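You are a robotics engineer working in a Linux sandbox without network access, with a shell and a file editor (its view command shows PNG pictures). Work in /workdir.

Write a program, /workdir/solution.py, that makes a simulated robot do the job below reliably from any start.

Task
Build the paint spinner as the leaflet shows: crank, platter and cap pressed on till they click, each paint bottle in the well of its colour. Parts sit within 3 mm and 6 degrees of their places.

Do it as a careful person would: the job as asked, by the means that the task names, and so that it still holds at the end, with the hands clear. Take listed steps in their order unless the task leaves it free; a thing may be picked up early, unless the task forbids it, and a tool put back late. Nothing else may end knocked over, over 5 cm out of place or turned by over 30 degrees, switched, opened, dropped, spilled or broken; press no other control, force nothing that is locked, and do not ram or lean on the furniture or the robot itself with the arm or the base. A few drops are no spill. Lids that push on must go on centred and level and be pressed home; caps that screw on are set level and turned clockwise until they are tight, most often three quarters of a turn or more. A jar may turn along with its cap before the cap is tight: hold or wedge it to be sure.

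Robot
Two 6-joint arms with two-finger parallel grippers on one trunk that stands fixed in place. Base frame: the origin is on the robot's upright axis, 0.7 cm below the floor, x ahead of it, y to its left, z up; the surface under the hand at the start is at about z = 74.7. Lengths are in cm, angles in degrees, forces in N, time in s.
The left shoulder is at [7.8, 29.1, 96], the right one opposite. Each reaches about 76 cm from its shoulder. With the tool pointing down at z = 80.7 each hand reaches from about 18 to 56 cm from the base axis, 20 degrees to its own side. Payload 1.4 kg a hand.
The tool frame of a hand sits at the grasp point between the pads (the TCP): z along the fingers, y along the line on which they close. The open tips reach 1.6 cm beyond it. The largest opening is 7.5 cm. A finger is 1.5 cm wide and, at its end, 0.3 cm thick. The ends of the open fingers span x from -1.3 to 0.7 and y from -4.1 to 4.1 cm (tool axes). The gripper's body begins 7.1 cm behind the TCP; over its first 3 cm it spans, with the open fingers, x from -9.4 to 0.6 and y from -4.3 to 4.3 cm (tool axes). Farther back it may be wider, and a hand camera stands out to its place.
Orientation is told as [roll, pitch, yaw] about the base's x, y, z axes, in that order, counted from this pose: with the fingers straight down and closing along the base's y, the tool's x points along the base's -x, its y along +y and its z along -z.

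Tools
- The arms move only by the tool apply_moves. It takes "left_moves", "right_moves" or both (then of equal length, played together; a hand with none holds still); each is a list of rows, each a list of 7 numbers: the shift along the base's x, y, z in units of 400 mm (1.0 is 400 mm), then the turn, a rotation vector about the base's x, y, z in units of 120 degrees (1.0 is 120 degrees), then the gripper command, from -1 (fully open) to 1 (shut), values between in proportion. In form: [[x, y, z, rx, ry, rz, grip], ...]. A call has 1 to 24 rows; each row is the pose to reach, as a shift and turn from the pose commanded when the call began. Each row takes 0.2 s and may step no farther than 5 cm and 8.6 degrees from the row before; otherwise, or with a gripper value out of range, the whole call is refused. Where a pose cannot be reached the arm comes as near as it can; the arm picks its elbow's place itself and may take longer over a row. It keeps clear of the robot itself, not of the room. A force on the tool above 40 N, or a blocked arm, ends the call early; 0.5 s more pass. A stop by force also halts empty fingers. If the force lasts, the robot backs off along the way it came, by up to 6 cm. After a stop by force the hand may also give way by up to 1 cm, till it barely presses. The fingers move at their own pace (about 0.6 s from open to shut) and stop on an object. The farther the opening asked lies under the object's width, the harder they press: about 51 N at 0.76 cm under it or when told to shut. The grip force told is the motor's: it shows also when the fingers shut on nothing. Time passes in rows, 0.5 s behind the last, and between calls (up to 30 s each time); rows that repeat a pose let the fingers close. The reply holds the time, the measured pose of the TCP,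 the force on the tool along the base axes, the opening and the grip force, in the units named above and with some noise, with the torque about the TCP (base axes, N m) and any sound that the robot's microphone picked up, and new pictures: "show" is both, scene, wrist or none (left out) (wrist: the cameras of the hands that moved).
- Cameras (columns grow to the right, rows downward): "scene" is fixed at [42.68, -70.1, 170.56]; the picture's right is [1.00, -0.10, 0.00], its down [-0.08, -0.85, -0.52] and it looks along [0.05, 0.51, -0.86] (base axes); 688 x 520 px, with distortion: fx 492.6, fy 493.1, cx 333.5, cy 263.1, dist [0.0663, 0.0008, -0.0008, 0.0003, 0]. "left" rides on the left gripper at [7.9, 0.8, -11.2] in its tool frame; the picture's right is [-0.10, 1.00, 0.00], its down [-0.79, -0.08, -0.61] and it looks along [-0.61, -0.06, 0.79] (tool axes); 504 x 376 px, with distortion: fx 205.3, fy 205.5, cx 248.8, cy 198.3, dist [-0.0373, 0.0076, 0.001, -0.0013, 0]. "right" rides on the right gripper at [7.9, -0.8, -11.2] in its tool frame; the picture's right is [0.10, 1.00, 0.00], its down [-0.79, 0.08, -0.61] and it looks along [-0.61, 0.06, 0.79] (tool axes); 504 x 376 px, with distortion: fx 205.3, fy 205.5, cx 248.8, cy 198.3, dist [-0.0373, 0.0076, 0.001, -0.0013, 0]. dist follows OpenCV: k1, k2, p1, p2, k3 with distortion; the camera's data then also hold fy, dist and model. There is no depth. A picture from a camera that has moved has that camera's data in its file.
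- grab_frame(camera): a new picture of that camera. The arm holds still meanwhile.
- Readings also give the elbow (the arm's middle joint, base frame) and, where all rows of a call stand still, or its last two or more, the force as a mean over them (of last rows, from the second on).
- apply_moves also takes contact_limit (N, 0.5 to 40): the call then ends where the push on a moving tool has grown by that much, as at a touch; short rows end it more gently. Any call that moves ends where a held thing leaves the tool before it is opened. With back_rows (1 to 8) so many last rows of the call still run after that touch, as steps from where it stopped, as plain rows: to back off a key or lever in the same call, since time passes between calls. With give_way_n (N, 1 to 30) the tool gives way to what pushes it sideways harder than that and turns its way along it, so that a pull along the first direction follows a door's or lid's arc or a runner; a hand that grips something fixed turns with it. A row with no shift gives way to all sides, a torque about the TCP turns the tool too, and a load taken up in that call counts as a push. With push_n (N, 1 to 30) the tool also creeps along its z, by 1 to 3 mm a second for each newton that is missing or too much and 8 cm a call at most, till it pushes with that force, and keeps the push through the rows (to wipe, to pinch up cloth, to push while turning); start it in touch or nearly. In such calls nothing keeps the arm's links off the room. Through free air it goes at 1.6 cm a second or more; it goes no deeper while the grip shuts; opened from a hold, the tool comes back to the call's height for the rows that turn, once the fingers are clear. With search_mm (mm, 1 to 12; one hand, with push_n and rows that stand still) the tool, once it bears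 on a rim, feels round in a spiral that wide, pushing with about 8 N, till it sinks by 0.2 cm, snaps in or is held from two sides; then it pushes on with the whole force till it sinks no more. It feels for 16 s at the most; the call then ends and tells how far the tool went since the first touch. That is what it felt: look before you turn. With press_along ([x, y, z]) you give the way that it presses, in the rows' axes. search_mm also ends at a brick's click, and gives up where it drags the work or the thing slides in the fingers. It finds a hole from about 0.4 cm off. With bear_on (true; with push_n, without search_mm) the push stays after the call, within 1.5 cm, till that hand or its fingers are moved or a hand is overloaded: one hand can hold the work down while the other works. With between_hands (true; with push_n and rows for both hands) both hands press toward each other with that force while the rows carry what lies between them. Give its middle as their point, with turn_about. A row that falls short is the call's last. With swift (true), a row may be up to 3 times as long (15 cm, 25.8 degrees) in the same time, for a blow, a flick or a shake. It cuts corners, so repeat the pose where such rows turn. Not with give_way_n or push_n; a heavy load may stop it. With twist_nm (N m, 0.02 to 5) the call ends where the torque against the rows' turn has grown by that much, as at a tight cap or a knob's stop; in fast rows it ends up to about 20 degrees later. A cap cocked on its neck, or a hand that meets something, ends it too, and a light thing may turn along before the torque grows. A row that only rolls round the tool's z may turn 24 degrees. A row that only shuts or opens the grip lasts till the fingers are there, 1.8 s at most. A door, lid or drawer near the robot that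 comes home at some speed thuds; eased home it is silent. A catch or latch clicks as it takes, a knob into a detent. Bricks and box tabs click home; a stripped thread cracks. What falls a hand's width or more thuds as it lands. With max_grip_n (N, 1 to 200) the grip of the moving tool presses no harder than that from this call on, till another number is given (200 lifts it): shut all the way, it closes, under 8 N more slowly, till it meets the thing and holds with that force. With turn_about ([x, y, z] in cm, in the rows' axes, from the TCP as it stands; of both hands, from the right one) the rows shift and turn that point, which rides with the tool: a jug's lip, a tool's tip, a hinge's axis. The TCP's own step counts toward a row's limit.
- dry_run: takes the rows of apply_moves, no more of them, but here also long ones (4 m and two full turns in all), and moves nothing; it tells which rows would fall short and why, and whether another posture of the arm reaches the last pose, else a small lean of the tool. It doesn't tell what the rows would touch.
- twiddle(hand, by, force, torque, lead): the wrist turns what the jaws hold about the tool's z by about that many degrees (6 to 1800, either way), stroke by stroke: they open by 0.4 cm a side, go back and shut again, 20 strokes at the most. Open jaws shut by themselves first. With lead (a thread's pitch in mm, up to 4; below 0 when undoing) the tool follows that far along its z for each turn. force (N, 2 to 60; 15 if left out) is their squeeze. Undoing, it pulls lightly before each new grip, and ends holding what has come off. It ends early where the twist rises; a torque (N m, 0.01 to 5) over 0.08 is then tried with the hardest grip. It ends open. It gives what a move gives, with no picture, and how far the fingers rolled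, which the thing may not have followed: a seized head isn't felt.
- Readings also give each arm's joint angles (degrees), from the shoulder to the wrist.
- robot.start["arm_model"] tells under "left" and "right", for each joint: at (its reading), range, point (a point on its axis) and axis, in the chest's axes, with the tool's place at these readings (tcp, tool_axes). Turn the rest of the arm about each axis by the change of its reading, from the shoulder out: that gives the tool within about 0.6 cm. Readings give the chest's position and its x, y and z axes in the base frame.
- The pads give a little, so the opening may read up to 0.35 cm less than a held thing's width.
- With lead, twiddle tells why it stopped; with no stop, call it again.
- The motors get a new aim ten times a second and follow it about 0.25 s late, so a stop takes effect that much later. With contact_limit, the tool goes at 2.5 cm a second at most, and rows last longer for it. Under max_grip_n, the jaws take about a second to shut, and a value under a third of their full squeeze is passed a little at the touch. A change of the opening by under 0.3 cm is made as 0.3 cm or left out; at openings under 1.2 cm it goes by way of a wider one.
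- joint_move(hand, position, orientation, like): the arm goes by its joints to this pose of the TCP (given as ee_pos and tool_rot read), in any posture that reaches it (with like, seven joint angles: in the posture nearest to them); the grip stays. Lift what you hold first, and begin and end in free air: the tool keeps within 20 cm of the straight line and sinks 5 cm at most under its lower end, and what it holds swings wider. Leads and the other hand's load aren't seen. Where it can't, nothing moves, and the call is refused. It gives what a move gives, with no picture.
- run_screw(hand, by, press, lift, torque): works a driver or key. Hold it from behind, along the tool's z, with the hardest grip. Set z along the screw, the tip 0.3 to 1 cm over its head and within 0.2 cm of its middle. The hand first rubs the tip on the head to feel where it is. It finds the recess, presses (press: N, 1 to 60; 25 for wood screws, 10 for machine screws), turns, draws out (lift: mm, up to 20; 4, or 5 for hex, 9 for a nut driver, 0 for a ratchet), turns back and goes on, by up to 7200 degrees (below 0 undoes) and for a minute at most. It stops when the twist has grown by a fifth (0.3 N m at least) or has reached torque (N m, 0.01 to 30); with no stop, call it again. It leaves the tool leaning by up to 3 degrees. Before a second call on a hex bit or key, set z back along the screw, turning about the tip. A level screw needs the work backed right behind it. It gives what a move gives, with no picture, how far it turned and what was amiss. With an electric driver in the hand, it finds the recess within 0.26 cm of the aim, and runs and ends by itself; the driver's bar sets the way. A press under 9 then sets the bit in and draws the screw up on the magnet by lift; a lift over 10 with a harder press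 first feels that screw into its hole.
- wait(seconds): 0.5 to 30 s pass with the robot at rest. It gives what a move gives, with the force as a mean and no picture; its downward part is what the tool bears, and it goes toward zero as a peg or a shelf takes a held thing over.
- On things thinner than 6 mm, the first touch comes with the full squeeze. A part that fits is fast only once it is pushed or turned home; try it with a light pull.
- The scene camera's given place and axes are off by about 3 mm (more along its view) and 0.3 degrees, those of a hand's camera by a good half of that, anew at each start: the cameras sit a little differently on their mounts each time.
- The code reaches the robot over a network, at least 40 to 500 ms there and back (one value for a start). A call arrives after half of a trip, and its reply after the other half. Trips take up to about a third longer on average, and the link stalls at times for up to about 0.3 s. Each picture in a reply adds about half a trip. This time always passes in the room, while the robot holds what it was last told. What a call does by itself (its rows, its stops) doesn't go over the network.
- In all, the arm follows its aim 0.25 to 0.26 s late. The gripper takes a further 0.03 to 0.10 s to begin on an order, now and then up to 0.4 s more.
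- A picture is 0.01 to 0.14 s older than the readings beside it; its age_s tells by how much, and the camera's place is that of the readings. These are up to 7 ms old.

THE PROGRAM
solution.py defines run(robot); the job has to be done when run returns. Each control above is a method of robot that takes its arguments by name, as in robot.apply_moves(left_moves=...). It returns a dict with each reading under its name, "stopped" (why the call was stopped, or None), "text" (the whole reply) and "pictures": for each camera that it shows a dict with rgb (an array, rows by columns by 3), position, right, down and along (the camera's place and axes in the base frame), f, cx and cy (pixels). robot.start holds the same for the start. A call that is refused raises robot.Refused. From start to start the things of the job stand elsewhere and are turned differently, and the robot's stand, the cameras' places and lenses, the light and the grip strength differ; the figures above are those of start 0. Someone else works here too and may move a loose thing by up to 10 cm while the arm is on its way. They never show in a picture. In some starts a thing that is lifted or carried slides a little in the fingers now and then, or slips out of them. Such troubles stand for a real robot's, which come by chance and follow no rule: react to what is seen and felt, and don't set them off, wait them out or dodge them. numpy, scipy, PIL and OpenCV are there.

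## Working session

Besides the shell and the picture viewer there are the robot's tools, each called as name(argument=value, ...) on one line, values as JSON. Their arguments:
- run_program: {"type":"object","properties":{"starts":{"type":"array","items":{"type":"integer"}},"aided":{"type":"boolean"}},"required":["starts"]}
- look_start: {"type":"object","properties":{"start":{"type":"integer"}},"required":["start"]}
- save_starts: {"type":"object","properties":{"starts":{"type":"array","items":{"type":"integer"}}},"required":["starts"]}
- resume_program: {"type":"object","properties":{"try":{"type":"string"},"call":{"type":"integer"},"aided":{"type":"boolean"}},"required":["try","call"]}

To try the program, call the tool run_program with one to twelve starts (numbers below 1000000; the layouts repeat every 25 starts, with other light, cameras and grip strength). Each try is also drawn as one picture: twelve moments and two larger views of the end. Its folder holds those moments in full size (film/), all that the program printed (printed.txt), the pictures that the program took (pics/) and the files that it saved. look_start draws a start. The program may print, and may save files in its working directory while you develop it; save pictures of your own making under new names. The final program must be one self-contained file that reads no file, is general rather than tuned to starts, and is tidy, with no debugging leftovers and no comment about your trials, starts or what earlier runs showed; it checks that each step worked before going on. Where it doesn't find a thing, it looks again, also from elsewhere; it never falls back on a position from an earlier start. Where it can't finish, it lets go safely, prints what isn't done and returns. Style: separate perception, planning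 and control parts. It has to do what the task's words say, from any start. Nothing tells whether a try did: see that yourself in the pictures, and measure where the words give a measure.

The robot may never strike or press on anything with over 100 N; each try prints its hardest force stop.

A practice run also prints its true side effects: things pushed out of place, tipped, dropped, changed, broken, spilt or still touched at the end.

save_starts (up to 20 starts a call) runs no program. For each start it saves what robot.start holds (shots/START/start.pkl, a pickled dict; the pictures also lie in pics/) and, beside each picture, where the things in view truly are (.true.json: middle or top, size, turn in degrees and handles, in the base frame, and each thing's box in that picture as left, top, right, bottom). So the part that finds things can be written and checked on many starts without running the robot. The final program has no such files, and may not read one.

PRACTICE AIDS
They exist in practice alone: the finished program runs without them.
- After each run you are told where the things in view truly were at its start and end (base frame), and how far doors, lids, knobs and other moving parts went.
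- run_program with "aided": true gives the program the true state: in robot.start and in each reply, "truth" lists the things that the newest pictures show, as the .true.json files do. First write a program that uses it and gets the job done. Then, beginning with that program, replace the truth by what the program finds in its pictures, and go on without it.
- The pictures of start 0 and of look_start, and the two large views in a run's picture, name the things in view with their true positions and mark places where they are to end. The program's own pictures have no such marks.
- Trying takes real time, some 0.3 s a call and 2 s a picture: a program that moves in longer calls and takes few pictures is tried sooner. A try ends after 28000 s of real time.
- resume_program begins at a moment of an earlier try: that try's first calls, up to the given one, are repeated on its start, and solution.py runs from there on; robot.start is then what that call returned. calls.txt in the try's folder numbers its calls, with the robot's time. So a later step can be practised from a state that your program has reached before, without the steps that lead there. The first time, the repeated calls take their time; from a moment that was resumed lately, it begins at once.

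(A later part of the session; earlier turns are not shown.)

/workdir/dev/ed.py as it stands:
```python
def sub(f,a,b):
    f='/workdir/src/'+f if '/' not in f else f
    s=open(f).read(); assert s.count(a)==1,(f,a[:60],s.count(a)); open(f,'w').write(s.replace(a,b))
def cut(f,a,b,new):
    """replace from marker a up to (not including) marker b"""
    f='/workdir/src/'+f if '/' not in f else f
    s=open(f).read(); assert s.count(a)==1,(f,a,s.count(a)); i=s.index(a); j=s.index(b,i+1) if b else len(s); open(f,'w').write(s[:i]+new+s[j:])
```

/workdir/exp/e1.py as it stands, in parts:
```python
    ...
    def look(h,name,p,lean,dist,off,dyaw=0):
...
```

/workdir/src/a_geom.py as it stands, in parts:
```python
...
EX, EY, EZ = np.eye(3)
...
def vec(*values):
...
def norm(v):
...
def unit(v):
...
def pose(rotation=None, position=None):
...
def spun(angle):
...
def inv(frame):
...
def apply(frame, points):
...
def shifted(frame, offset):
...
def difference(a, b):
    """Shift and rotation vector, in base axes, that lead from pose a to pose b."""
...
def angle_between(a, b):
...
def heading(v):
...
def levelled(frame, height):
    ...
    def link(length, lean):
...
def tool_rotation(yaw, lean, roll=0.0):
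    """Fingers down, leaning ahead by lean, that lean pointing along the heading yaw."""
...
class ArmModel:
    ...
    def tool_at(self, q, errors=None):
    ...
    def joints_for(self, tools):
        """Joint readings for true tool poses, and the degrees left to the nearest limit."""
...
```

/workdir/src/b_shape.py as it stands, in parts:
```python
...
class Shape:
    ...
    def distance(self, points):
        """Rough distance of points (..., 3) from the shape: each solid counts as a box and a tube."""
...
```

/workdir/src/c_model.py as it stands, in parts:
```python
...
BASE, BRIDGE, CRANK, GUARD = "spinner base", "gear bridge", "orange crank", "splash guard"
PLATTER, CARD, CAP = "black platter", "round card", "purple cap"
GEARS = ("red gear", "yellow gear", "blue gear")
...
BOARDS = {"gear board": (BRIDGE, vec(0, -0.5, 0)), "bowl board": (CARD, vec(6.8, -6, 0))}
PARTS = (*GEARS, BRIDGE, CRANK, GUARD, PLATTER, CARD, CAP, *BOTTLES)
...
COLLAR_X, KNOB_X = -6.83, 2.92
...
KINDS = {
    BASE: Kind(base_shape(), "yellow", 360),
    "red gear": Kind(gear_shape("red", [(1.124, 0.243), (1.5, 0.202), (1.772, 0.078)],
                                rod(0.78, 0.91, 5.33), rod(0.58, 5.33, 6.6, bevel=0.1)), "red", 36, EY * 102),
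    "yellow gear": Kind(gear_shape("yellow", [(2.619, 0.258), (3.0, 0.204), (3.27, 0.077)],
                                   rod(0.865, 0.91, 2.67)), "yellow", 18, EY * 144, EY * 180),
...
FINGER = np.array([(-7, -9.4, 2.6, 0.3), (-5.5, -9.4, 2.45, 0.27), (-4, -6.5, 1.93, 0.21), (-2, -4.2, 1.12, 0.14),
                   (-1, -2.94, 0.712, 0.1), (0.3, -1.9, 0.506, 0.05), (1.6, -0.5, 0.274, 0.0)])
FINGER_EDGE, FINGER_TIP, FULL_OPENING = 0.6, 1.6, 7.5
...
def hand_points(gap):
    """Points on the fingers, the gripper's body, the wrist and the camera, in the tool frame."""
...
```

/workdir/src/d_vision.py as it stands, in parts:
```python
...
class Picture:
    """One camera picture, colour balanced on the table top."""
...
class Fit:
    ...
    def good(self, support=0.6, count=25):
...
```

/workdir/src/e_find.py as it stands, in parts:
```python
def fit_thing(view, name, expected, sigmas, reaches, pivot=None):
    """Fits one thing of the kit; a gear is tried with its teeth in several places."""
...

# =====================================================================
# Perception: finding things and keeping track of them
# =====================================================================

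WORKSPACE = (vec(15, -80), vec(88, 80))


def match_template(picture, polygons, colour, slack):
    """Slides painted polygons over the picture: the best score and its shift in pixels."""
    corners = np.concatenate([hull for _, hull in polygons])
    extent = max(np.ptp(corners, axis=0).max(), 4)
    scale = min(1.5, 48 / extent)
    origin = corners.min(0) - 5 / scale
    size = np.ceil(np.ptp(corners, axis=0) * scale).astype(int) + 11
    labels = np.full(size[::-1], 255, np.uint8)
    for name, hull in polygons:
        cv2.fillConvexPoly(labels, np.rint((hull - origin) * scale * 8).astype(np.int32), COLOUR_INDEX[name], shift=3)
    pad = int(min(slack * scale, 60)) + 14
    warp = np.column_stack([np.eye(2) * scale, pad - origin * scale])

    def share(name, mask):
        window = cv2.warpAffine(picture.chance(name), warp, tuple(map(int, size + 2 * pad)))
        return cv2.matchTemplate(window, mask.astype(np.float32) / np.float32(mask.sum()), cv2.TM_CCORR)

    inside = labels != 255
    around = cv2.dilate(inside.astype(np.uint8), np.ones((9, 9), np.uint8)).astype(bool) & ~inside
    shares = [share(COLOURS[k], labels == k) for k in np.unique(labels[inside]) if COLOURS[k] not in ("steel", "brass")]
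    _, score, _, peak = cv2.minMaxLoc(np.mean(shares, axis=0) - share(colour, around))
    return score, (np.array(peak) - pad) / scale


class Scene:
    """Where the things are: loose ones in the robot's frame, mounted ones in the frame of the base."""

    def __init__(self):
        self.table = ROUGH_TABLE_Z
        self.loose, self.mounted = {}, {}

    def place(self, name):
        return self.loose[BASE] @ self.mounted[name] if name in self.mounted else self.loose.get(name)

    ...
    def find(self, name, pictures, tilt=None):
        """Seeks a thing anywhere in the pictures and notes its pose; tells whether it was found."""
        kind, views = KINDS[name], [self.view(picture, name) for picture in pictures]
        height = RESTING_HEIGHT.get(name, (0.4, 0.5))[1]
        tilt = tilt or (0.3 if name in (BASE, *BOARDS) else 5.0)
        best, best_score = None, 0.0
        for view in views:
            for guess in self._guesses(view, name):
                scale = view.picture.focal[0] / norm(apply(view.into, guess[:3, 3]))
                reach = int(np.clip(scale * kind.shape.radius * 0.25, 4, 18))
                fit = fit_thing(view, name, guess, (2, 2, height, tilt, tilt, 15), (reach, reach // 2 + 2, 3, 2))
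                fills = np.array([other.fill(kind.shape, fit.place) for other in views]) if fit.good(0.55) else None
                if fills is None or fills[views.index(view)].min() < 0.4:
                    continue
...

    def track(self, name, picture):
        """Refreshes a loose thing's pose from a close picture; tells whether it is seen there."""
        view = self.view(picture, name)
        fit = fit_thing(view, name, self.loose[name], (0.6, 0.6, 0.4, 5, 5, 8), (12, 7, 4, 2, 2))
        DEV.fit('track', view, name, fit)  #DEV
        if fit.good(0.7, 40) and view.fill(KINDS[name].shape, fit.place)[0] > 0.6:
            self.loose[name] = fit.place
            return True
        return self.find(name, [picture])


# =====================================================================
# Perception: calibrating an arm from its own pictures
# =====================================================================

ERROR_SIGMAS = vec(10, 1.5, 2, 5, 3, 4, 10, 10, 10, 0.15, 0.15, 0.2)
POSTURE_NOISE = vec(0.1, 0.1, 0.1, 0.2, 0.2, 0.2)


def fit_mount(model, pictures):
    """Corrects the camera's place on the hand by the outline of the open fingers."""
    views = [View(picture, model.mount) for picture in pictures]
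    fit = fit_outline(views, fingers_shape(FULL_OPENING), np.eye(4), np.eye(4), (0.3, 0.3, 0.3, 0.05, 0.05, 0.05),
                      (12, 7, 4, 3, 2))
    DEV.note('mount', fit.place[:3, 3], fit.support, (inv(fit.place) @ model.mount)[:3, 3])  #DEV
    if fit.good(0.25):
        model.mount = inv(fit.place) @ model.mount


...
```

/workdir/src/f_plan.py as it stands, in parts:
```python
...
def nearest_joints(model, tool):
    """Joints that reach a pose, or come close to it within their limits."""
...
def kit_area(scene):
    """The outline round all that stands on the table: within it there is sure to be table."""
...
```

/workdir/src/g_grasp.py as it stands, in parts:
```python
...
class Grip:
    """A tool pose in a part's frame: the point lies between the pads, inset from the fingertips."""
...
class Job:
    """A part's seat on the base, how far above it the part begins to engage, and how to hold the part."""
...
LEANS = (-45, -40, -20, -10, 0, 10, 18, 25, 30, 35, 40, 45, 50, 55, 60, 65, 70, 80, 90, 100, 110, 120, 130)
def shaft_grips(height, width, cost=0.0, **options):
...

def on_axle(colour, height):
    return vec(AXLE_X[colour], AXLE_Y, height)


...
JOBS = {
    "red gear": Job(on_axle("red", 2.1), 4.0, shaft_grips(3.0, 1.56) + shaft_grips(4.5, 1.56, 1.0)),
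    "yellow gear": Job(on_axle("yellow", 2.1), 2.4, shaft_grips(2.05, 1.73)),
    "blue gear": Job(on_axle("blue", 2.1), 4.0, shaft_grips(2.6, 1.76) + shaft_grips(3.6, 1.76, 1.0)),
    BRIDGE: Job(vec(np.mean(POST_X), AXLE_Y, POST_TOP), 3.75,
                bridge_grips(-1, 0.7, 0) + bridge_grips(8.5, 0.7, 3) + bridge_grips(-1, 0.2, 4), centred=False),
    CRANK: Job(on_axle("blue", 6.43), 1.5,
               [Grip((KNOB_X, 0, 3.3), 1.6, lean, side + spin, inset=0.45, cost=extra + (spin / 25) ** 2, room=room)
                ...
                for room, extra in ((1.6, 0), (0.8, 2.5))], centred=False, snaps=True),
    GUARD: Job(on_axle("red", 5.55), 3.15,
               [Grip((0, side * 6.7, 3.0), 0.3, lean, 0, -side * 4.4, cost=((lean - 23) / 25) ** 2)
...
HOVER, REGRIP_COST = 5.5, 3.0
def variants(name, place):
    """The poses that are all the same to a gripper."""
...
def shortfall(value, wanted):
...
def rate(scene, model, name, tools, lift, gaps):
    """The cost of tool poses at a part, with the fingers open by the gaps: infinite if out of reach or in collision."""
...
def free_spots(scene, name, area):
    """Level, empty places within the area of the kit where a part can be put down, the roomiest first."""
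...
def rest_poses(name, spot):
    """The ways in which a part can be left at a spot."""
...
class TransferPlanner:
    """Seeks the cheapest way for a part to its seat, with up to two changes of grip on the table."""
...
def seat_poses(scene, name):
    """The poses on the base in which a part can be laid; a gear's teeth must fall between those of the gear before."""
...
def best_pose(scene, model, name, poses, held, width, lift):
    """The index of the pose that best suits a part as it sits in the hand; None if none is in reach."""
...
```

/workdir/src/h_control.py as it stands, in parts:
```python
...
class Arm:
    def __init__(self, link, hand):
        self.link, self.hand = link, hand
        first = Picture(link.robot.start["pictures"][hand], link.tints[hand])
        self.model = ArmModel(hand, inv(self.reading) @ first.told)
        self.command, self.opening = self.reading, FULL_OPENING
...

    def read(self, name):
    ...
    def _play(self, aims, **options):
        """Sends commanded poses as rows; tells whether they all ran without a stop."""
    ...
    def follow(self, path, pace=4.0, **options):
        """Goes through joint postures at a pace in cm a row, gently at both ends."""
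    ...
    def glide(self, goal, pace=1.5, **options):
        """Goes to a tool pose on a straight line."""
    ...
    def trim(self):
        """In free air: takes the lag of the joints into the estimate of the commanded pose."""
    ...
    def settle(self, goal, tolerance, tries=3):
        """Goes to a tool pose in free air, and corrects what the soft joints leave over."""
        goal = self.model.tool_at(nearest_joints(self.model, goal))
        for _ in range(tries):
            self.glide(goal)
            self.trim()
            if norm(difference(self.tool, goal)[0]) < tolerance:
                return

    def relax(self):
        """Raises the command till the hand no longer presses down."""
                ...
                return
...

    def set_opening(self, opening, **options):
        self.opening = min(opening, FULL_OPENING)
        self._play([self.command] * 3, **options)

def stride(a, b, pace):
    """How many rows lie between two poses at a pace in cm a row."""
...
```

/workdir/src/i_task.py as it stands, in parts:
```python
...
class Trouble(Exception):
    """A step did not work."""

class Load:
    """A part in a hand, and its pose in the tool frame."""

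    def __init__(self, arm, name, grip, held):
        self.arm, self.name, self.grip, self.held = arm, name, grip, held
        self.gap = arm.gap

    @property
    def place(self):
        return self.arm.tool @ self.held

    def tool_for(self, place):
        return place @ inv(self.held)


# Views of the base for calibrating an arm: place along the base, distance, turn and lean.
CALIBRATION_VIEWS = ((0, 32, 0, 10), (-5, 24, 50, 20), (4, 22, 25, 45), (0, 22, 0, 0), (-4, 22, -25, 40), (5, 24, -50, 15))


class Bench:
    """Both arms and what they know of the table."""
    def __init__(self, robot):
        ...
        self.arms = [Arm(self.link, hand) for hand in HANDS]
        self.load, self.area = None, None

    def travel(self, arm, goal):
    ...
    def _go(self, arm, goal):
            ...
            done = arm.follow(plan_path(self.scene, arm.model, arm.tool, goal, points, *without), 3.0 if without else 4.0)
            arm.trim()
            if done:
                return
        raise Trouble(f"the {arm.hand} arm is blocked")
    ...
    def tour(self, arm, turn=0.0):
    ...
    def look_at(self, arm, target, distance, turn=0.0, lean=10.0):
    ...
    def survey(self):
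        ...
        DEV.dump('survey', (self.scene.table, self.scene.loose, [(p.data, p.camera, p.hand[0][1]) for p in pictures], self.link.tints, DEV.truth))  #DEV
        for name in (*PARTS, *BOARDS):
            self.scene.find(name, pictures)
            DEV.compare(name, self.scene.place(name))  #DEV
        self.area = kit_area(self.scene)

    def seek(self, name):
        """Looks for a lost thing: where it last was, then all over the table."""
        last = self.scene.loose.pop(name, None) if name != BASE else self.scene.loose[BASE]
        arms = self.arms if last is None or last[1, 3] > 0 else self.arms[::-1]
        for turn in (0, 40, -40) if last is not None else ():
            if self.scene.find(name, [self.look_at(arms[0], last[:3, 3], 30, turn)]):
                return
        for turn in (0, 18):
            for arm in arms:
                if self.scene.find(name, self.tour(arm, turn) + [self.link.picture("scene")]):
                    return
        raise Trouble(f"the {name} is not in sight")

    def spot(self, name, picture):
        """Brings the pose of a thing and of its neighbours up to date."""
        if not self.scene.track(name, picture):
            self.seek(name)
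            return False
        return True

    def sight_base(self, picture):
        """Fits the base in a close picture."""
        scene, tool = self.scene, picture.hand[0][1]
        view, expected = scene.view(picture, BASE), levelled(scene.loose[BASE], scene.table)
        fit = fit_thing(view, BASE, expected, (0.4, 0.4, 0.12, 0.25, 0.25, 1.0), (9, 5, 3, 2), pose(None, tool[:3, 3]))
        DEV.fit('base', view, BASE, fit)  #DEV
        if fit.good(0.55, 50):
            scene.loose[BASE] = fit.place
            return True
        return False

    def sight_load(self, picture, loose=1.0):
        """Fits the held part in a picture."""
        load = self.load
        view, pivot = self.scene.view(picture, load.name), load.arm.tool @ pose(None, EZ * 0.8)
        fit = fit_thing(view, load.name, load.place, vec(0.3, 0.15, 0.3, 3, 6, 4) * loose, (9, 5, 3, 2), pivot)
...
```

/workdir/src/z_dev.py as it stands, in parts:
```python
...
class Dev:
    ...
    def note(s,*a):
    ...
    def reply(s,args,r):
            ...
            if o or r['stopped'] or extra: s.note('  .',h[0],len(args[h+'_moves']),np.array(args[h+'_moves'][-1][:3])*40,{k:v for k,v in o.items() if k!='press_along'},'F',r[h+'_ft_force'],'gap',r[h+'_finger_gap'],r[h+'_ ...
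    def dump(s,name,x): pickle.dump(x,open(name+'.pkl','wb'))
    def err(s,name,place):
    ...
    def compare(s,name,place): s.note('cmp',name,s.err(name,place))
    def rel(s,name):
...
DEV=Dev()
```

View /workdir/view/v.png

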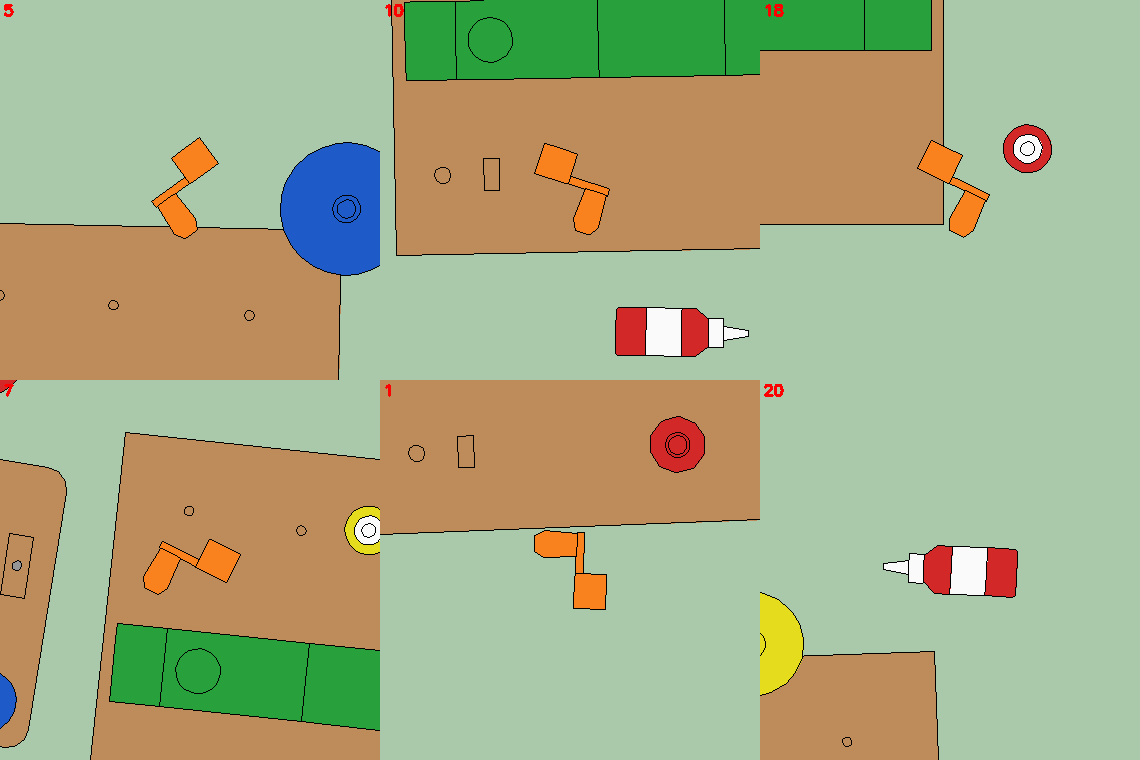

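```bash
cd /workdir && python3 - <<'E'
exec(open('dev/ed.py').read())
f='g_grasp.py'
sub(f,'''def on_axle(colour, height):''','''def crank_grips():
    """Across the knob, to mount the crank, and on the faces of its hub, to move it on the table."""
    rooms = ((1.6, 0), (0.8, 2.5))
    knob = [Grip((KNOB_X, 0, 3.3), 1.6, lean, side + spin, inset=0.45, cost=extra + (spin / 25) ** 2, room=room)
            for lean in (-70, -60, -50, *LEANS[12:]) for side in (90, 270) for spin in (-30, -15, 0, 15, 30)
            for room, extra in rooms]
    hub = [Grip((0, 0, 0.98), 1.97, lean, 0, tilt, 0.5, extra, room)
           for lean in range(0, 360, 15) for tilt in (90, -90) for room, extra in rooms]
    return knob + hub


def on_axle(colour, height):''')
cut(f,'''    CRANK: Job(''','''    GUARD: Job(''','''    CRANK: Job(on_axle("blue", 6.43), 1.5, crank_grips(), centred=False, snaps=True),
''')
sub(f,'''shaft_grips(3.0, 1.56) + shaft_grips(4.5, 1.56, 1.0)),''','''shaft_grips(3.0, 1.56) + shaft_grips(4.5, 1.56, 1.0) + shaft_grips(6.0, 1.16, 3.0)),''')
sub(f,'''shaft_grips(2.6, 1.76) + shaft_grips(3.6, 1.76, 1.0)),''','''shaft_grips(2.6, 1.76) + shaft_grips(3.6, 1.76, 1.0) + shaft_grips(5.1, 1.15, 3.0)),''')
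s=open('src/'+f).read()+'''

# =====================================================================
# Planning: work with the fingertips
# =====================================================================

def touch_poses(point, gap, tilts=(0,)):
    """Tool poses whose lowest fingertip corner is at a point."""
    return np.array([pose(tool_rotation(spin, lean, tilt), point) @ pose(None, -vec(0.5 * np.sign(lean), -np.sign(tilt) * (gap / 2 + 0.2), FINGER_TIP))
                     for spin in SPINS for tilt in tilts for lean in range(0, 56 if tilt == 0 else 21, 5)])


def best_touch(scene, models, name, tools, gap, shifts=(0,)):
    """The arm and the index of the tool pose that suit best at all the shifts; None if none is in reach."""
    above_tips = hand_points(gap)[hand_points(gap)[:, 2] < 0.5]
    local = inv(scene.place(name)) @ tools
    own = KINDS[name].shape.distance(above_tips @ np.swapaxes(local[:, :3, :3], 1, 2) + local[:, None, :3, 3]).min(1)
    costs = np.array([np.max([rate(scene, model, name, pose(None, shift) @ tools, 3.0, gap) for shift in shifts], axis=0)
                      for model in models]) + (8 * shortfall(own, 0.6) if len(shifts) == 1 else 0)
    return np.unravel_index(costs.argmin(), costs.shape) if np.isfinite(costs.min()) else None


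def drag_point(scene, name, inward):
    """Where a fingertip can press on a low thing to draw it inward, or None for a tall thing."""
    kind, place = KINDS[name], scene.place(name)
    point = apply(place, (0, 0, 1.0 if name == CRANK else kind.anchor[2]))
    if place[2, 2] > 0.9 and kind.round and kind.shape.radius > 3.3:
        point += inward * np.linalg.norm(kind.shape.points[:, :2], axis=1).max() * 0.6
    column = point + np.outer(np.arange(9, -3, -0.05), EZ)
    top = column[np.argmax(kind.shape.distance(apply(inv(place), column)) < 0.03)]
    return top if top[2] < scene.table + 4.2 and name != BRIDGE else None


def crank_sweep(scene, models):
    """The arm and the tool poses with which shut fingers push the crank's knob round to point along the base."""
    shape, goal = KINDS[CRANK].shape, scene.place(BASE) @ pose(None, scene.mounted[CRANK][:3, 3])
    now = heading(scene.mounted[CRANK][:3, 0])
    angles = np.arange(abs(now) + 90, 0, -1.0) * math.copysign(1, now)
    arc = np.array([apply(goal @ spun(angle), (KNOB_X, 0, 3.2)) for angle in angles])
    tools = touch_poses(arc[0], 0)
    choice = best_touch(scene, models, CRANK, tools, 0, arc[20:-15:15] - arc[0])
    if choice is None:
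        return None
    fingers = np.array([(x, side * np.interp(z, FINGER[:, 0], FINGER[:, 2]), z) for z in np.arange(FINGER_TIP, -1, -0.2)
                        for x in np.linspace(np.interp(z, FINGER[:, 0], FINGER[:, 1]), FINGER_EDGE, 12) for side in (1, 0, -1)])
    path = [pose(tools[choice[1], :3, :3], tools[choice[1], :3, 3] + spot - arc[0]) for spot in arc]

    def first_within(place, distance):
        for k, tool in enumerate(path):
            local = apply(inv(place) @ tool, fingers)
            if shape.distance(local[local[:, 2] < 4.05]).min() < distance:
                return k
        return len(path) - 1

    first, last = first_within(scene.place(CRANK), 0.7), first_within(goal, 0.0)
    return choice[0], path[first:last:8] + [path[last]]
'''
open('src/'+f,'w').write(s)

f='e_find.py'
cut(f,'''    def track(self, name, picture):''','''

# ====''','''    def track(self, name, picture):
        """Fits a thing near its noted pose; gives the pose, or None if it is not seen there."""
        view, kind = self.view(picture, name), KINDS[name]
        sigmas = (0.6, 0.6, 0.3, 0.5, 0.5, 2) if name in (BASE, *BOARDS) else (0.6, 0.6, 0.4, 5, 5, 8)
        for reaches in ((12, 7, 4, 2, 2), (6, 4, 3, 2)):
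            fit = fit_thing(view, name, self.place(name), sigmas, reaches)
            if fit.good(0.65, 40) and view.fill(kind.shape, fit.place)[0] > 0.55:
                DEV.fit('track', view, name, fit)  #DEV
                return fit.place
        DEV.fit('lost', view, name, fit)  #DEV
        return None

    def refresh(self, name, picture):
        """Brings a loose thing's pose up to date; tells whether the picture shows the thing."""
        place = self.track(name, picture)
        if place is not None:
            self.loose[name] = place
        return place is not None or self.find(name, [picture])

    def refresh_around(self, name, picture):
        """Does so for a thing's neighbours, and for whatever has left its place in the picture."""
        middle = apply(self.place(name), KINDS[name].shape.middle)
        for other in [each for each in self.loose if each != name]:
            shape, place = KINDS[other].shape, self.loose[other]
            fill, seen = self.view(picture, other).fill(shape, place)
            if seen > 0.3 and (fill < 0.4 or shape.distance(apply(inv(place), middle)) < 6):
                self.refresh(other, picture)
''')
sub(f,"tilt = tilt or (0.3 if name in (BASE, *BOARDS) else 5.0)","tilt = tilt or (0.3 if name in (BASE, *BOARDS) else 1.0 if name in (BRIDGE, CARD) else 5.0)")

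f='h_control.py'
cut(f,'''    def relax(self):''','''    def set_opening''','''    def feel_way(self, goal, pace=1.5, limit=7):
        """Goes to a tool pose unless something is in the way; friction alone can stop it once."""
        for _ in range(4):
            before = self.tool
            if self.glide(goal, pace, contact_limit=limit):
                return True
            if stride(before, self.tool, 0.3) < 1:
                break
        return stride(self.tool, goal, 0.4) < 1

    def push(self, force, rows=2, **options):
        """Presses straight down, then eases off."""
        self._play([self.command] * rows, push_n=force, press_along=[0, 0, -1], **options)
        DEV.note('   pushed to', self.tool[:3, 3])  #DEV
        for _ in range(4):
            if self.read("ft_force")[2] < 4:
                break
            self._play([self.command] * 6, push_n=1, press_along=[0, 0, -1])
        DEV.note('   eased to', self.tool[:3, 3])  #DEV

''')

f='i_task.py'
cut(f,'''class Load:''','''# Views of the base''','''class Load:
    """A part in a hand: where it was taken, and its pose in the tool frame."""

    def __init__(self, arm, name, source):
        self.arm, self.name, self.source = arm, name, source
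        self.held, self.gap, self.job = inv(arm.tool) @ source, arm.gap, JOBS[name]

    @property
    def place(self):
        return self.arm.tool @ self.held

    @property
    def lost(self):
        return self.arm.gap < 0.3 * self.gap - 0.02

    def tool_for(self, place):
        return place @ inv(self.held)


''')
sub(f,'''        self.load, self.area = None, None
''','''        self.models = [arm.model for arm in self.arms]
        self.load, self.area = None, None

    def arms_near(self, point):
        return sorted(self.arms, key=lambda arm: norm(arm.model.outward(point)))

    def check_load(self):
        if self.load and self.load.lost:
            raise Trouble(f"the {self.load.name} slipped out of the hand")
''')
sub(f,'''            arm.trim()
            if done:''','''            arm.trim()
            self.check_load()
            if done:''')
cut(f,'''        for name in (*PARTS, *BOARDS):''',None,'''        for name in (*PARTS, *BOARDS):
            if not self.scene.find(name, pictures) and name in PARTS and len(pictures) <= 8:
                pictures += [picture for arm in self.arms[::-1] for picture in self.tour(arm, 18)]
                self.scene.find(name, pictures)
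            DEV.compare(name, self.scene.place(name))  #DEV
        self.area = kit_area(self.scene)

    def seek(self, name):
        """Looks for a lost thing: where it last was, then all over the table."""
        last = self.scene.loose.get(name)
        arms = self.arms if last is None else self.arms_near(last[:3, 3])
        for turn in (0, 40, -40) if last is not None else ():
            if self.scene.find(name, [self.look_at(arms[0], vec(*last[:2, 3], self.scene.table), 30, turn)]):
                return
        for turn in (0, 18):
            for arm in arms:
                if self.scene.find(name, self.tour(arm, turn) + [self.link.picture("scene")]):
                    return
        raise Trouble(f"the {name} is not in sight")

    def spot(self, name, picture):
        """Brings the pose of a thing and its neighbours up to date; tells whether this picture did it."""
        if not self.scene.refresh(name, picture):
            self.seek(name)
            return False
        self.scene.refresh_around(name, picture)
        return True

    def sight_base(self, picture):
        """Fits the base in a close picture; tells whether it is where it was."""
        scene, tool = self.scene, picture.hand[0][1]
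        view, expected = scene.view(picture, BASE), levelled(scene.loose[BASE], scene.table)
        for reaches in ((9, 5, 3, 2), (18, 12, 7, 4, 2, 2)):
            fit = fit_thing(view, BASE, expected, (0.4, 0.4, 0.2, 0.4, 0.4, 1.0), reaches, pose(None, tool[:3, 3]))
            DEV.fit('base', view, BASE, fit)  #DEV
            if fit.good(0.55, 50):
                scene.loose[BASE] = fit.place
                return True
        return False

    def sight_load(self, picture):
        """Fits the held part in a picture, allowing for more and more sliding."""
        self.check_load()
        load = self.load
        view, pivot = self.scene.view(picture, load.name), load.arm.tool @ pose(None, EZ * 0.8)
        for slack, reaches in ((0.8, (9, 5, 3, 2)), (3.0, (24, 16, 10, 6, 4, 2, 2))):
            fit = fit_thing(view, load.name, load.place, vec(0.3, 0.15, 0.3, 3, 6, 4) * slack, reaches, pivot)
            DEV.fit('held', view, load.name, fit)  #DEV
            DEV.note('   held change', *difference(load.held, inv(load.arm.tool) @ fit.place))  #DEV
            if fit.good(0.6, 30):
                load.held, self.scene.loose[load.name] = inv(load.arm.tool) @ fit.place, fit.place
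                return
        raise Trouble(f"the {load.name} is not seen in the hand")

    def sight_mounted(self, arm, name):
        """Fits a part on the base, from where the hand is or else from other places; tells whether it is seen."""
        for turn in (None, 0, 40, -40):
            picture = arm.picture() if turn is None else self.look_at(arm, self.scene.place(name)[:3, 3], 20, turn, 20)
            place = self.scene.track(name, picture) if self.sight_base(picture) else None
            if place is not None:
                self.scene.mounted[name] = inv(self.scene.place(BASE)) @ place
                DEV.note('ON BASE', self.scene.mounted[name][:3, 3], angle_between(self.scene.mounted[name][:3, 2], EZ), heading(self.scene.mounted[name][:3, 0]), DEV.rel(name))  #DEV
                return True
        return False
''')
E
cat > src/j_build.py <<'E'


# =====================================================================
# Control: taking, carrying and putting down
# =====================================================================

class Handler(Bench):
    def touch(self, name, point, gap=0.0, tilts=(0,)):
        """Sets the fingertips lightly on a point of a thing; gives the arm."""
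        tools = touch_poses(point, gap, tilts)
        choice = best_touch(self.scene, self.models, name, tools, gap)
        if choice is None:
            raise Trouble(f"the {name} is out of reach")
        arm, tool, before = self.arms[choice[0]], tools[choice[1]], self.scene.place(name)
        arm.set_opening(FULL_OPENING)
        self.travel(arm, shifted(tool, EZ * 3.5))
        if not (self.sight_mounted(arm, name) if name in self.scene.mounted else self.spot(name, arm.picture())):
            raise Trouble(f"the {name} is not where it was")
        tool = shifted(tool, self.scene.place(name)[:3, 3] - before[:3, 3])
        self.travel(arm, shifted(tool, EZ * 3))
        arm.set_opening(gap, max_grip_n=200)
        arm.settle(shifted(tool, EZ * 0.6), 0.15, 4)
        arm.glide(shifted(tool, EZ * -0.6), 0.25, contact_limit=4)
        return arm

    def draw_in(self, name):
        """Slides a thing on which no grip is to be had toward the nearer shoulder."""
        place = self.scene.place(name)
        outward = self.arms_near(place[:3, 3])[0].model.outward(place[:3, 3])
        way = -unit(outward) if norm(outward) > 38 else unit(outward)
        point = drag_point(self.scene, name, way)
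        if point is None:
            raise Trouble(f"no grip on the {name} is in reach")
        arm = self.touch(name, point, tilts=(-60, -50, -30, 0, 30, 50, 60))
        start = arm.tool
        arm.follow([nearest_joints(arm.model, shifted(start, way * step - EZ * 0.25)) for step in range(7)], 0.5)
        arm.settle(shifted(arm.tool, EZ * 4), 0.5)

    def approach(self, name):
        """Brings an open hand over the part, and plans the carry from a close look."""
        planner, arm, fresh = TransferPlanner(self.scene, self.models, name, self.area), None, False
        if name not in self.scene.loose:
            self.seek(name)
        for _ in range(9):
            plan = planner.plan(arm and arm.tool)
            if plan is None:
                if fresh:
                    self.draw_in(name)
                target = self.scene.place(name)[:3, 3]
                arm, fresh = None, self.spot(name, self.look_at(self.arms_near(target)[0], target, 22))
                continue
            DEV.note('plan', name, plan.model.hand, plan.cost, 'slant', angle_between(plan.take[:3, 2], -EZ), plan.model.joints_for(plan.take)[0].round(), plan.grip.point, plan.grip.opening, None if plan.rest is None else plan.rest[:3, 3])  #DEV
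            arm, hover = self.arms[self.models.index(plan.model)], JOBS[name].hover(plan.take, HOVER)
            if fresh and stride(arm.tool, arm.model.tool_at(nearest_joints(arm.model, hover)), 1.0) < 2:
                return arm, plan
            arm.set_opening(FULL_OPENING)
            self.travel(arm, hover)
            fresh = self.spot(name, arm.picture())
        raise Trouble(f"no steady grip on the {name} is to be had")

    def take(self, name):
        arm, plan = self.approach(name)
        job = JOBS[name]
        arm.set_opening(plan.grip.opening)
        arm.settle(job.hover(plan.take, 4.5), 0.3)
        way_in = [job.hover(plan.take, 0.0 if job.standoff else 1.8), plan.take]
        for goal in way_in:
            if not arm.feel_way(goal):
                self.withdraw(arm, job)
                raise Trouble(f"the hand met something on its way to the {name}")
            arm.settle(goal, 0.15)
        arm.set_opening(0, max_grip_n=job.squeeze)
        if not -0.6 < arm.gap - plan.grip.width < 0.4:
            arm.set_opening(max(plan.grip.opening, arm.gap + 0.6))
            self.withdraw(arm, job)
            raise Trouble(f"the fingers did not close on the {name}")
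        self.load = Load(arm, name, self.scene.loose[name] if KINDS[name].period else plan.source)
        arm.settle(shifted(arm.tool, EZ * 3), 0.5)
        self.sight_load(arm.picture())
        return plan

    def withdraw(self, arm, job):
        start = arm.tool
        if job.standoff:
            arm.glide(job.hover(start, 0.0))
        arm.settle(job.hover(start, 5.0), 0.6)

    def release(self):
        load, self.load = self.load, None
        self.scene.loose[load.name] = load.place
        load.arm.set_opening(load.arm.gap + load.job.room)
        self.withdraw(load.arm, load.job)

    def put_down(self, rests):
        """Leaves the held part at the best of some rests, or else where it was taken."""
        load = self.load
        poses = np.array([each for rest in rests for each in variants(load.name, rest)] or [load.source])
        choice = best_pose(self.scene, load.arm.model, load.name, poses, load.held, load.gap, 3.0)
        rest = load.source if choice is None else poses[choice]
        self.travel(load.arm, load.tool_for(shifted(rest, EZ * 2.0)))
        load.arm.settle(load.tool_for(shifted(rest, EZ * 1.2)), 0.2)
        load.arm.feel_way(load.tool_for(shifted(rest, EZ * -0.5)), 0.3, 4)
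        self.release()

    def empty_hand(self):
        """After trouble: puts down what a hand still holds."""
        load = self.load
        if load and not load.lost:
            spots = [] if load.name in (CARD, BRIDGE) else free_spots(self.scene, load.name, self.area)
            try:
                self.put_down([rest for spot in spots for rest in rest_poses(load.name, spot)])
            except Trouble:
                if not load.lost:
                    load.arm.feel_way(shifted(load.arm.tool, EZ * -20), 0.5, 4)
        if self.load:
            self.release()


# =====================================================================
# Control: the job, step by step
# =====================================================================

SEATED, SNAP_TRAVEL = 0.2, 0.45


class Builder(Handler):
    def miss(self, seat):
        """Where the held part is, from its seat, in the axes of the base."""
        return (inv(self.scene.place(BASE)) @ self.load.place)[:3, 3] - seat[:3, 3]

    def over(self, seat, offset):
        return self.load.tool_for(self.scene.place(BASE) @ shifted(seat, offset))

    def sight(self):
        """Fits the held part and the base in one picture."""
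        picture = self.load.arm.picture()
        self.sight_load(picture)
        if not self.sight_base(picture):
            raise Trouble("the base is not where it was")

    def present(self):
        """Carries the held part over its seat, following the base if it has been moved; gives the seat."""
        load, scene = self.load, self.scene
        for _ in range(4):
            seats = seat_poses(scene, load.name)
            choice = best_pose(scene, load.arm.model, load.name, scene.place(BASE) @ seats, load.held, load.gap, load.job.entry + 0.5)
            if choice is None:
                raise Trouble(f"the seat of the {load.name} is out of reach")
            self.travel(load.arm, self.over(seats[choice], EZ * (load.job.entry + 2.0)))
            picture = load.arm.picture()
            self.sight_load(picture)
            if self.sight_base(picture):
                return seats[choice]
            if not (scene.find(BASE, [picture]) or scene.find(BASE, [self.look_at(load.arm, scene.place(BASE)[:3, 3], 38)])):
                break
        raise Trouble("the base is not where it was")

    def lower(self, seat):
        """Lowers the held part onto its seat; where it catches, feels for the hole or lifts and aims anew."""
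        load, arm, job = self.load, self.load.arm, self.load.job
        height, aim, low_enough = job.entry + 0.4, np.zeros(3), SEATED + SNAP_TRAVEL * job.snaps
        for attempt in range(10):
            arm.settle(self.over(seat, EZ * (height + 0.2)), 0.2)
            self.sight()
            arm.settle(self.over(seat, aim + EZ * height), 0.1, 5)
            DEV.note('hover', self.miss(seat))  #DEV
            arm.glide(self.over(seat, aim - EZ * (0.5 - job.standoff / 6)), 0.25, contact_limit=5)
            DEV.note('touch', self.miss(seat))  #DEV
            self.sight()
            DEV.note('seen', self.miss(seat), DEV.rel(load.name))  #DEV
            if self.miss(seat)[2] > low_enough and job.centred:
                arm.push(8, search_mm=4)
                self.sight()
                DEV.note('seen', self.miss(seat), DEV.rel(load.name))  #DEV
            miss = self.miss(seat)
            if miss[2] < low_enough:
                return
            height, aim = min(miss[2], job.entry) + 0.4, np.clip((aim - miss) * (0.6, 0.6, 0), -0.2, 0.2)
            if load.name in GEARS[1:] and miss[2] < 1.3:
                seat = seat @ spun(KINDS[load.name].period * 0.17 * (attempt + 1) * (-1) ** attempt)
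        raise Trouble(f"the {load.name} does not go onto its seat")

    def press_home(self, name):
        """Presses on a part with the fingertips till it clicks."""
        top = {CRANK: 1.97, PLATTER: 3.6, CAP: 2.7}[name]
        for _ in range(3):
            clicks = self.link.clicks
            arm = self.touch(name, apply(self.scene.place(name), EZ * top))
            arm.push(30, 12)
            arm.settle(shifted(arm.tool, EZ * 4), 0.6)
            if self.link.clicks > clicks:
                return
        raise Trouble(f"the {name} does not click")

    def aim_crank(self, arm):
        """Pushes the crank round till it points as the leaflet shows."""
        for _ in range(6):
            sweep = abs(heading(self.scene.mounted[CRANK][:3, 0])) > 3.5 and crank_sweep(self.scene, self.models)
            if not sweep:
                return
            arm, path = self.arms[sweep[0]], sweep[1]
            if stride(arm.tool, shifted(path[0], EZ * 3.5), 4.0) > 1.5:
                arm.set_opening(FULL_OPENING)
                self.travel(arm, shifted(path[0], EZ * 3.5))
            else:
                arm.set_opening(0)
                arm.settle(shifted(path[0], EZ * 2.5), 0.3)
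                if arm.feel_way(path[0]):
                    arm.follow([nearest_joints(arm.model, tool) for tool in path], 0.4, contact_limit=15)
                arm.settle(shifted(arm.tool, EZ * 3.5), 0.6)
                arm.set_opening(FULL_OPENING)
            if not self.sight_mounted(arm, CRANK):
                raise Trouble("the crank is not on its shaft")

    def centre_card(self, arm):
        """Slides the card with two fingertips till it lies in the middle of the platter."""
        for _ in range(6):
            if norm((self.scene.mounted[CARD] - JOBS[CARD].seat)[:2, 3]) < 0.18:
                return
            arm = self.touch(CARD, apply(self.scene.place(CARD), EZ * 0.15), 4.5)
            way = self.scene.place(BASE)[:3, :2] @ (JOBS[CARD].seat - self.scene.mounted[CARD])[:2, 3]
            start = arm.tool
            arm.glide(shifted(start, way + unit(way) * 0.1 - EZ * 0.1), 0.1)
            DEV.note('slid', way, arm.tool[:3, 3] - start[:3, 3])  #DEV
            arm.settle(shifted(arm.tool, EZ * 3.5), 0.6)
            arm.set_opening(FULL_OPENING)
            if not self.sight_mounted(arm, CARD):
                raise Trouble("the card is not on the platter")

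    def insert(self):
        load, scene, clicks = self.load, self.scene, self.link.clicks
        arm, name, job = load.arm, load.name, load.job
        self.lower(self.present())
        if job.snaps and job.centred and self.link.clicks == clicks:
            arm.push(30, 12)
        self.release()
        scene.mounted[name] = job.seat @ spun(heading((inv(scene.place(BASE)) @ scene.loose.pop(name))[:3, 0]))
        if not self.sight_mounted(arm, name):
            raise Trouble(f"the {name} is not on its seat")
        if name == CRANK:
            self.aim_crank(arm)
        if name == CARD:
            self.centre_card(arm)
        if job.snaps and self.link.clicks == clicks:
            self.press_home(name)

    def mount(self, name):
        for _ in range(6):
            try:
                plan = self.take(name)
                if plan.rest is None:
                    self.insert()
                    return True
                self.put_down([plan.rest])
            except Trouble as trouble:
                DEV.note('TROUBLE', trouble)  #DEV
                self.empty_hand()
                if name in self.scene.mounted:
                    return False
        return False


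def run(robot):
    DEV.reply('start', robot.start)  #DEV
    builder = Builder(robot)
    DEV.resume(builder) or builder.survey()
    for name in JOBS:
        DEV.checkpoint(builder, name)  #DEV
        if name not in builder.scene.mounted:
            builder.mount(name)
E
python3 - <<'E'
exec(open('/workdir/dev/ed.py').read())
sub('h_control.py','''        self.opening = min(opening, FULL_OPENING)
        self._play([self.command] * 3, **options)''','''        if self.opening != min(opening, FULL_OPENING):
            self.opening = min(opening, FULL_OPENING)
            self._play([self.command] * 3, **options)''')
sub('h_control.py','''        for _ in range(tries):
            self.glide(goal)
            self.trim()
            if norm(difference(self.tool, goal)[0]) < tolerance:
                return
''','''        for _ in range(tries):
            shift, turn = difference(self.tool, goal)
            if norm(shift) < tolerance and norm(turn) < 0.5 + 3 * tolerance:
                return
            self.glide(goal)
            self.trim()
''')
sub('z_dev.py','''    def dump(s,name,x)''','''    def checkpoint(s,b,name):
        s.note('=====',name)
        s.dump(f'cp{s.calls}',(b.scene.table,b.scene.loose,b.scene.mounted,b.area,b.link.tints,[(a.model.errors,a.model.mount,a.command,a.opening,a.parked) for a in b.arms],s.calls,s.n))
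    def resume(s,b):
        if 'CP' not in globals(): return False
        import base64
        b.scene.table,b.scene.loose,b.scene.mounted,b.area,b.link.tints,A,s.calls,s.n=pickle.loads(base64.b64decode(CP))
        for a,x in zip(b.arms,A): a.model.errors,a.model.mount,a.command,a.opening,a.parked=x
        return True
    def dump(s,name,x)''')
sub('h_control.py','''        first = Picture(link.robot.start["pictures"][hand], link.tints[hand])
''','''        first = link.picture(hand)
''')
E
cat > dev/rs.sh <<'E'
#!/bin/bash
# rs.sh RUN CALL [extra] : dev build that resumes from checkpoint cpCALL.pkl of RUN
cd /workdir; echo "CP='$(base64 -w0 runs/$1/cp$2.pkl)'" > /tmp/cp.py; cat $3 /dev/null >> /tmp/cp.py; ./mk.sh /tmp/cp.py
E
chmod +x dev/rs.sh; ./mk.sh && python3 dev/t_plan.py "[CRANK,'red gear']" | sed -E 's/ +/ /g; s/ -//g' | paste - - - - 
```

```text
 0 r65 8.2 r0v 5.5 35	 1 r30 0.5 r0v 5.3 27	 2 l25 0.4 r20 2.7 0	 3 l10 0.0 r30 2.1 0
 4 r25 0.5 r30 4.6 27	 5 r18 0.1 r42 6.1 29	 6 r25 0.4 r0v 6.3 27	 7 l35 0.8 l40 2.7 0
 8 l10 0.0 r30 2.4 0	 9 l55 5.8 l30 3.0 0	10 l25 0.3 r30 3.2 0	11 r45 1.5 r40 3.3 0
12 r25 0.3 r20 2.5 0	13 r55 3.9 r40 2.8 0	14 r35 0.9 r30 4.4 18	15 r37 5.4 r35 2.2 8
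16 r30 0.5 r30 3.6 0	17 l30 0.5 r30 2.0 0	18 l45 1.6 r0v 5.3 37	19 r25 0.3 r20v 5.6 27
20 l30 0.5 r25 2.3 0	21 l18 0.1 l20 3.2 0	22 l18 0.1 r10 4.4 25	23 l25 0.3 r35 5.3 21
24 r25 0.5 l40 4.1 31			
```

run_program(starts=[2], aided=true)

```text
start 2: the program ran to its end; ended at 1639 s after 1234 calls; force stops 0; side effects: none; picture: runs/013_start2/film.png
truly, at the start (base frame, cm): spinner base middle [53.2, -1.2, 77.8], turned -93.0 degrees; red gear middle [29.7, -23.1, 78.1], turned 105.0 degrees; yellow gear middle [69.3, -20.6, 76.1], turned 129.0 degrees; blue gear middle [62.4, -47.8, 78.2], turned -123.0 degrees; gear bridge middle [48.1, -31.5, 77.7], turned -93.0 degrees; splash guard middle [60.6, 42.7, 77.9], turned 0.0 degrees; round card middle [47.5, 23.7, 77.9], turned -90.0 degrees; red paint bottle middle [36.7, -22.1, 79.8], turned 73.0 degrees; yellow paint bottle middle [43.0, -49.1, 79.0], turned -101.0 degrees; blue paint bottle middle [37.0, -1.4, 79.0], turned -13.0 degrees; orange crank middle [33.6, -14.4, 75.8], turned 60.0 degrees; black platter middle [35.4, 8.5, 76.6], turned 170.0 degrees; purple cap middle [49.5, 34.4, 76.9], turned -172.0 degrees; gear board middle [48.6, -31.5, 75.9], turned -93.0 degrees; bowl board middle [53.5, 30.5, 76.8], turned -90.0 degrees
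truly, at the end (base frame, cm): spinner base middle [53.2, -1.2, 77.8], turned -93.0 degrees; red gear middle [56.0, 4.6, 80.2], turned -146.0 degrees; yellow gear middle [55.8, 0.1, 78.2], turned 130.0 degrees; blue gear middle [55.4, -6.8, 79.8], turned -28.0 degrees; gear bridge middle [48.7, -31.2, 77.7], turned -93.0 degrees; splash guard middle [56.2, 4.4, 82.3], turned -28.0 degrees; round card middle [48.3, 24.2, 78.4], turned -92.0 degrees; red paint bottle middle [47.0, -2.0, 81.0], turned 108.0 degrees; yellow paint bottle middle [46.7, -7.0, 81.0], turned -40.0 degrees; blue paint bottle middle [46.4, -11.9, 81.0], turned -28.0 degrees; orange crank middle [55.1, -8.1, 83.7], turned -105.0 degrees; black platter middle [56.0, 4.6, 84.1], turned 179.0 degrees; purple cap middle [56.0, 4.6, 85.5], turned 153.0 degrees; gear board middle [48.6, -31.5, 75.9], turned -93.0 degrees; bowl board middle [53.6, 30.6, 76.8], turned -90.0 degrees; spinner leaflet middle [88.2, -4.8, 88.1], turned -89.0 degrees
```

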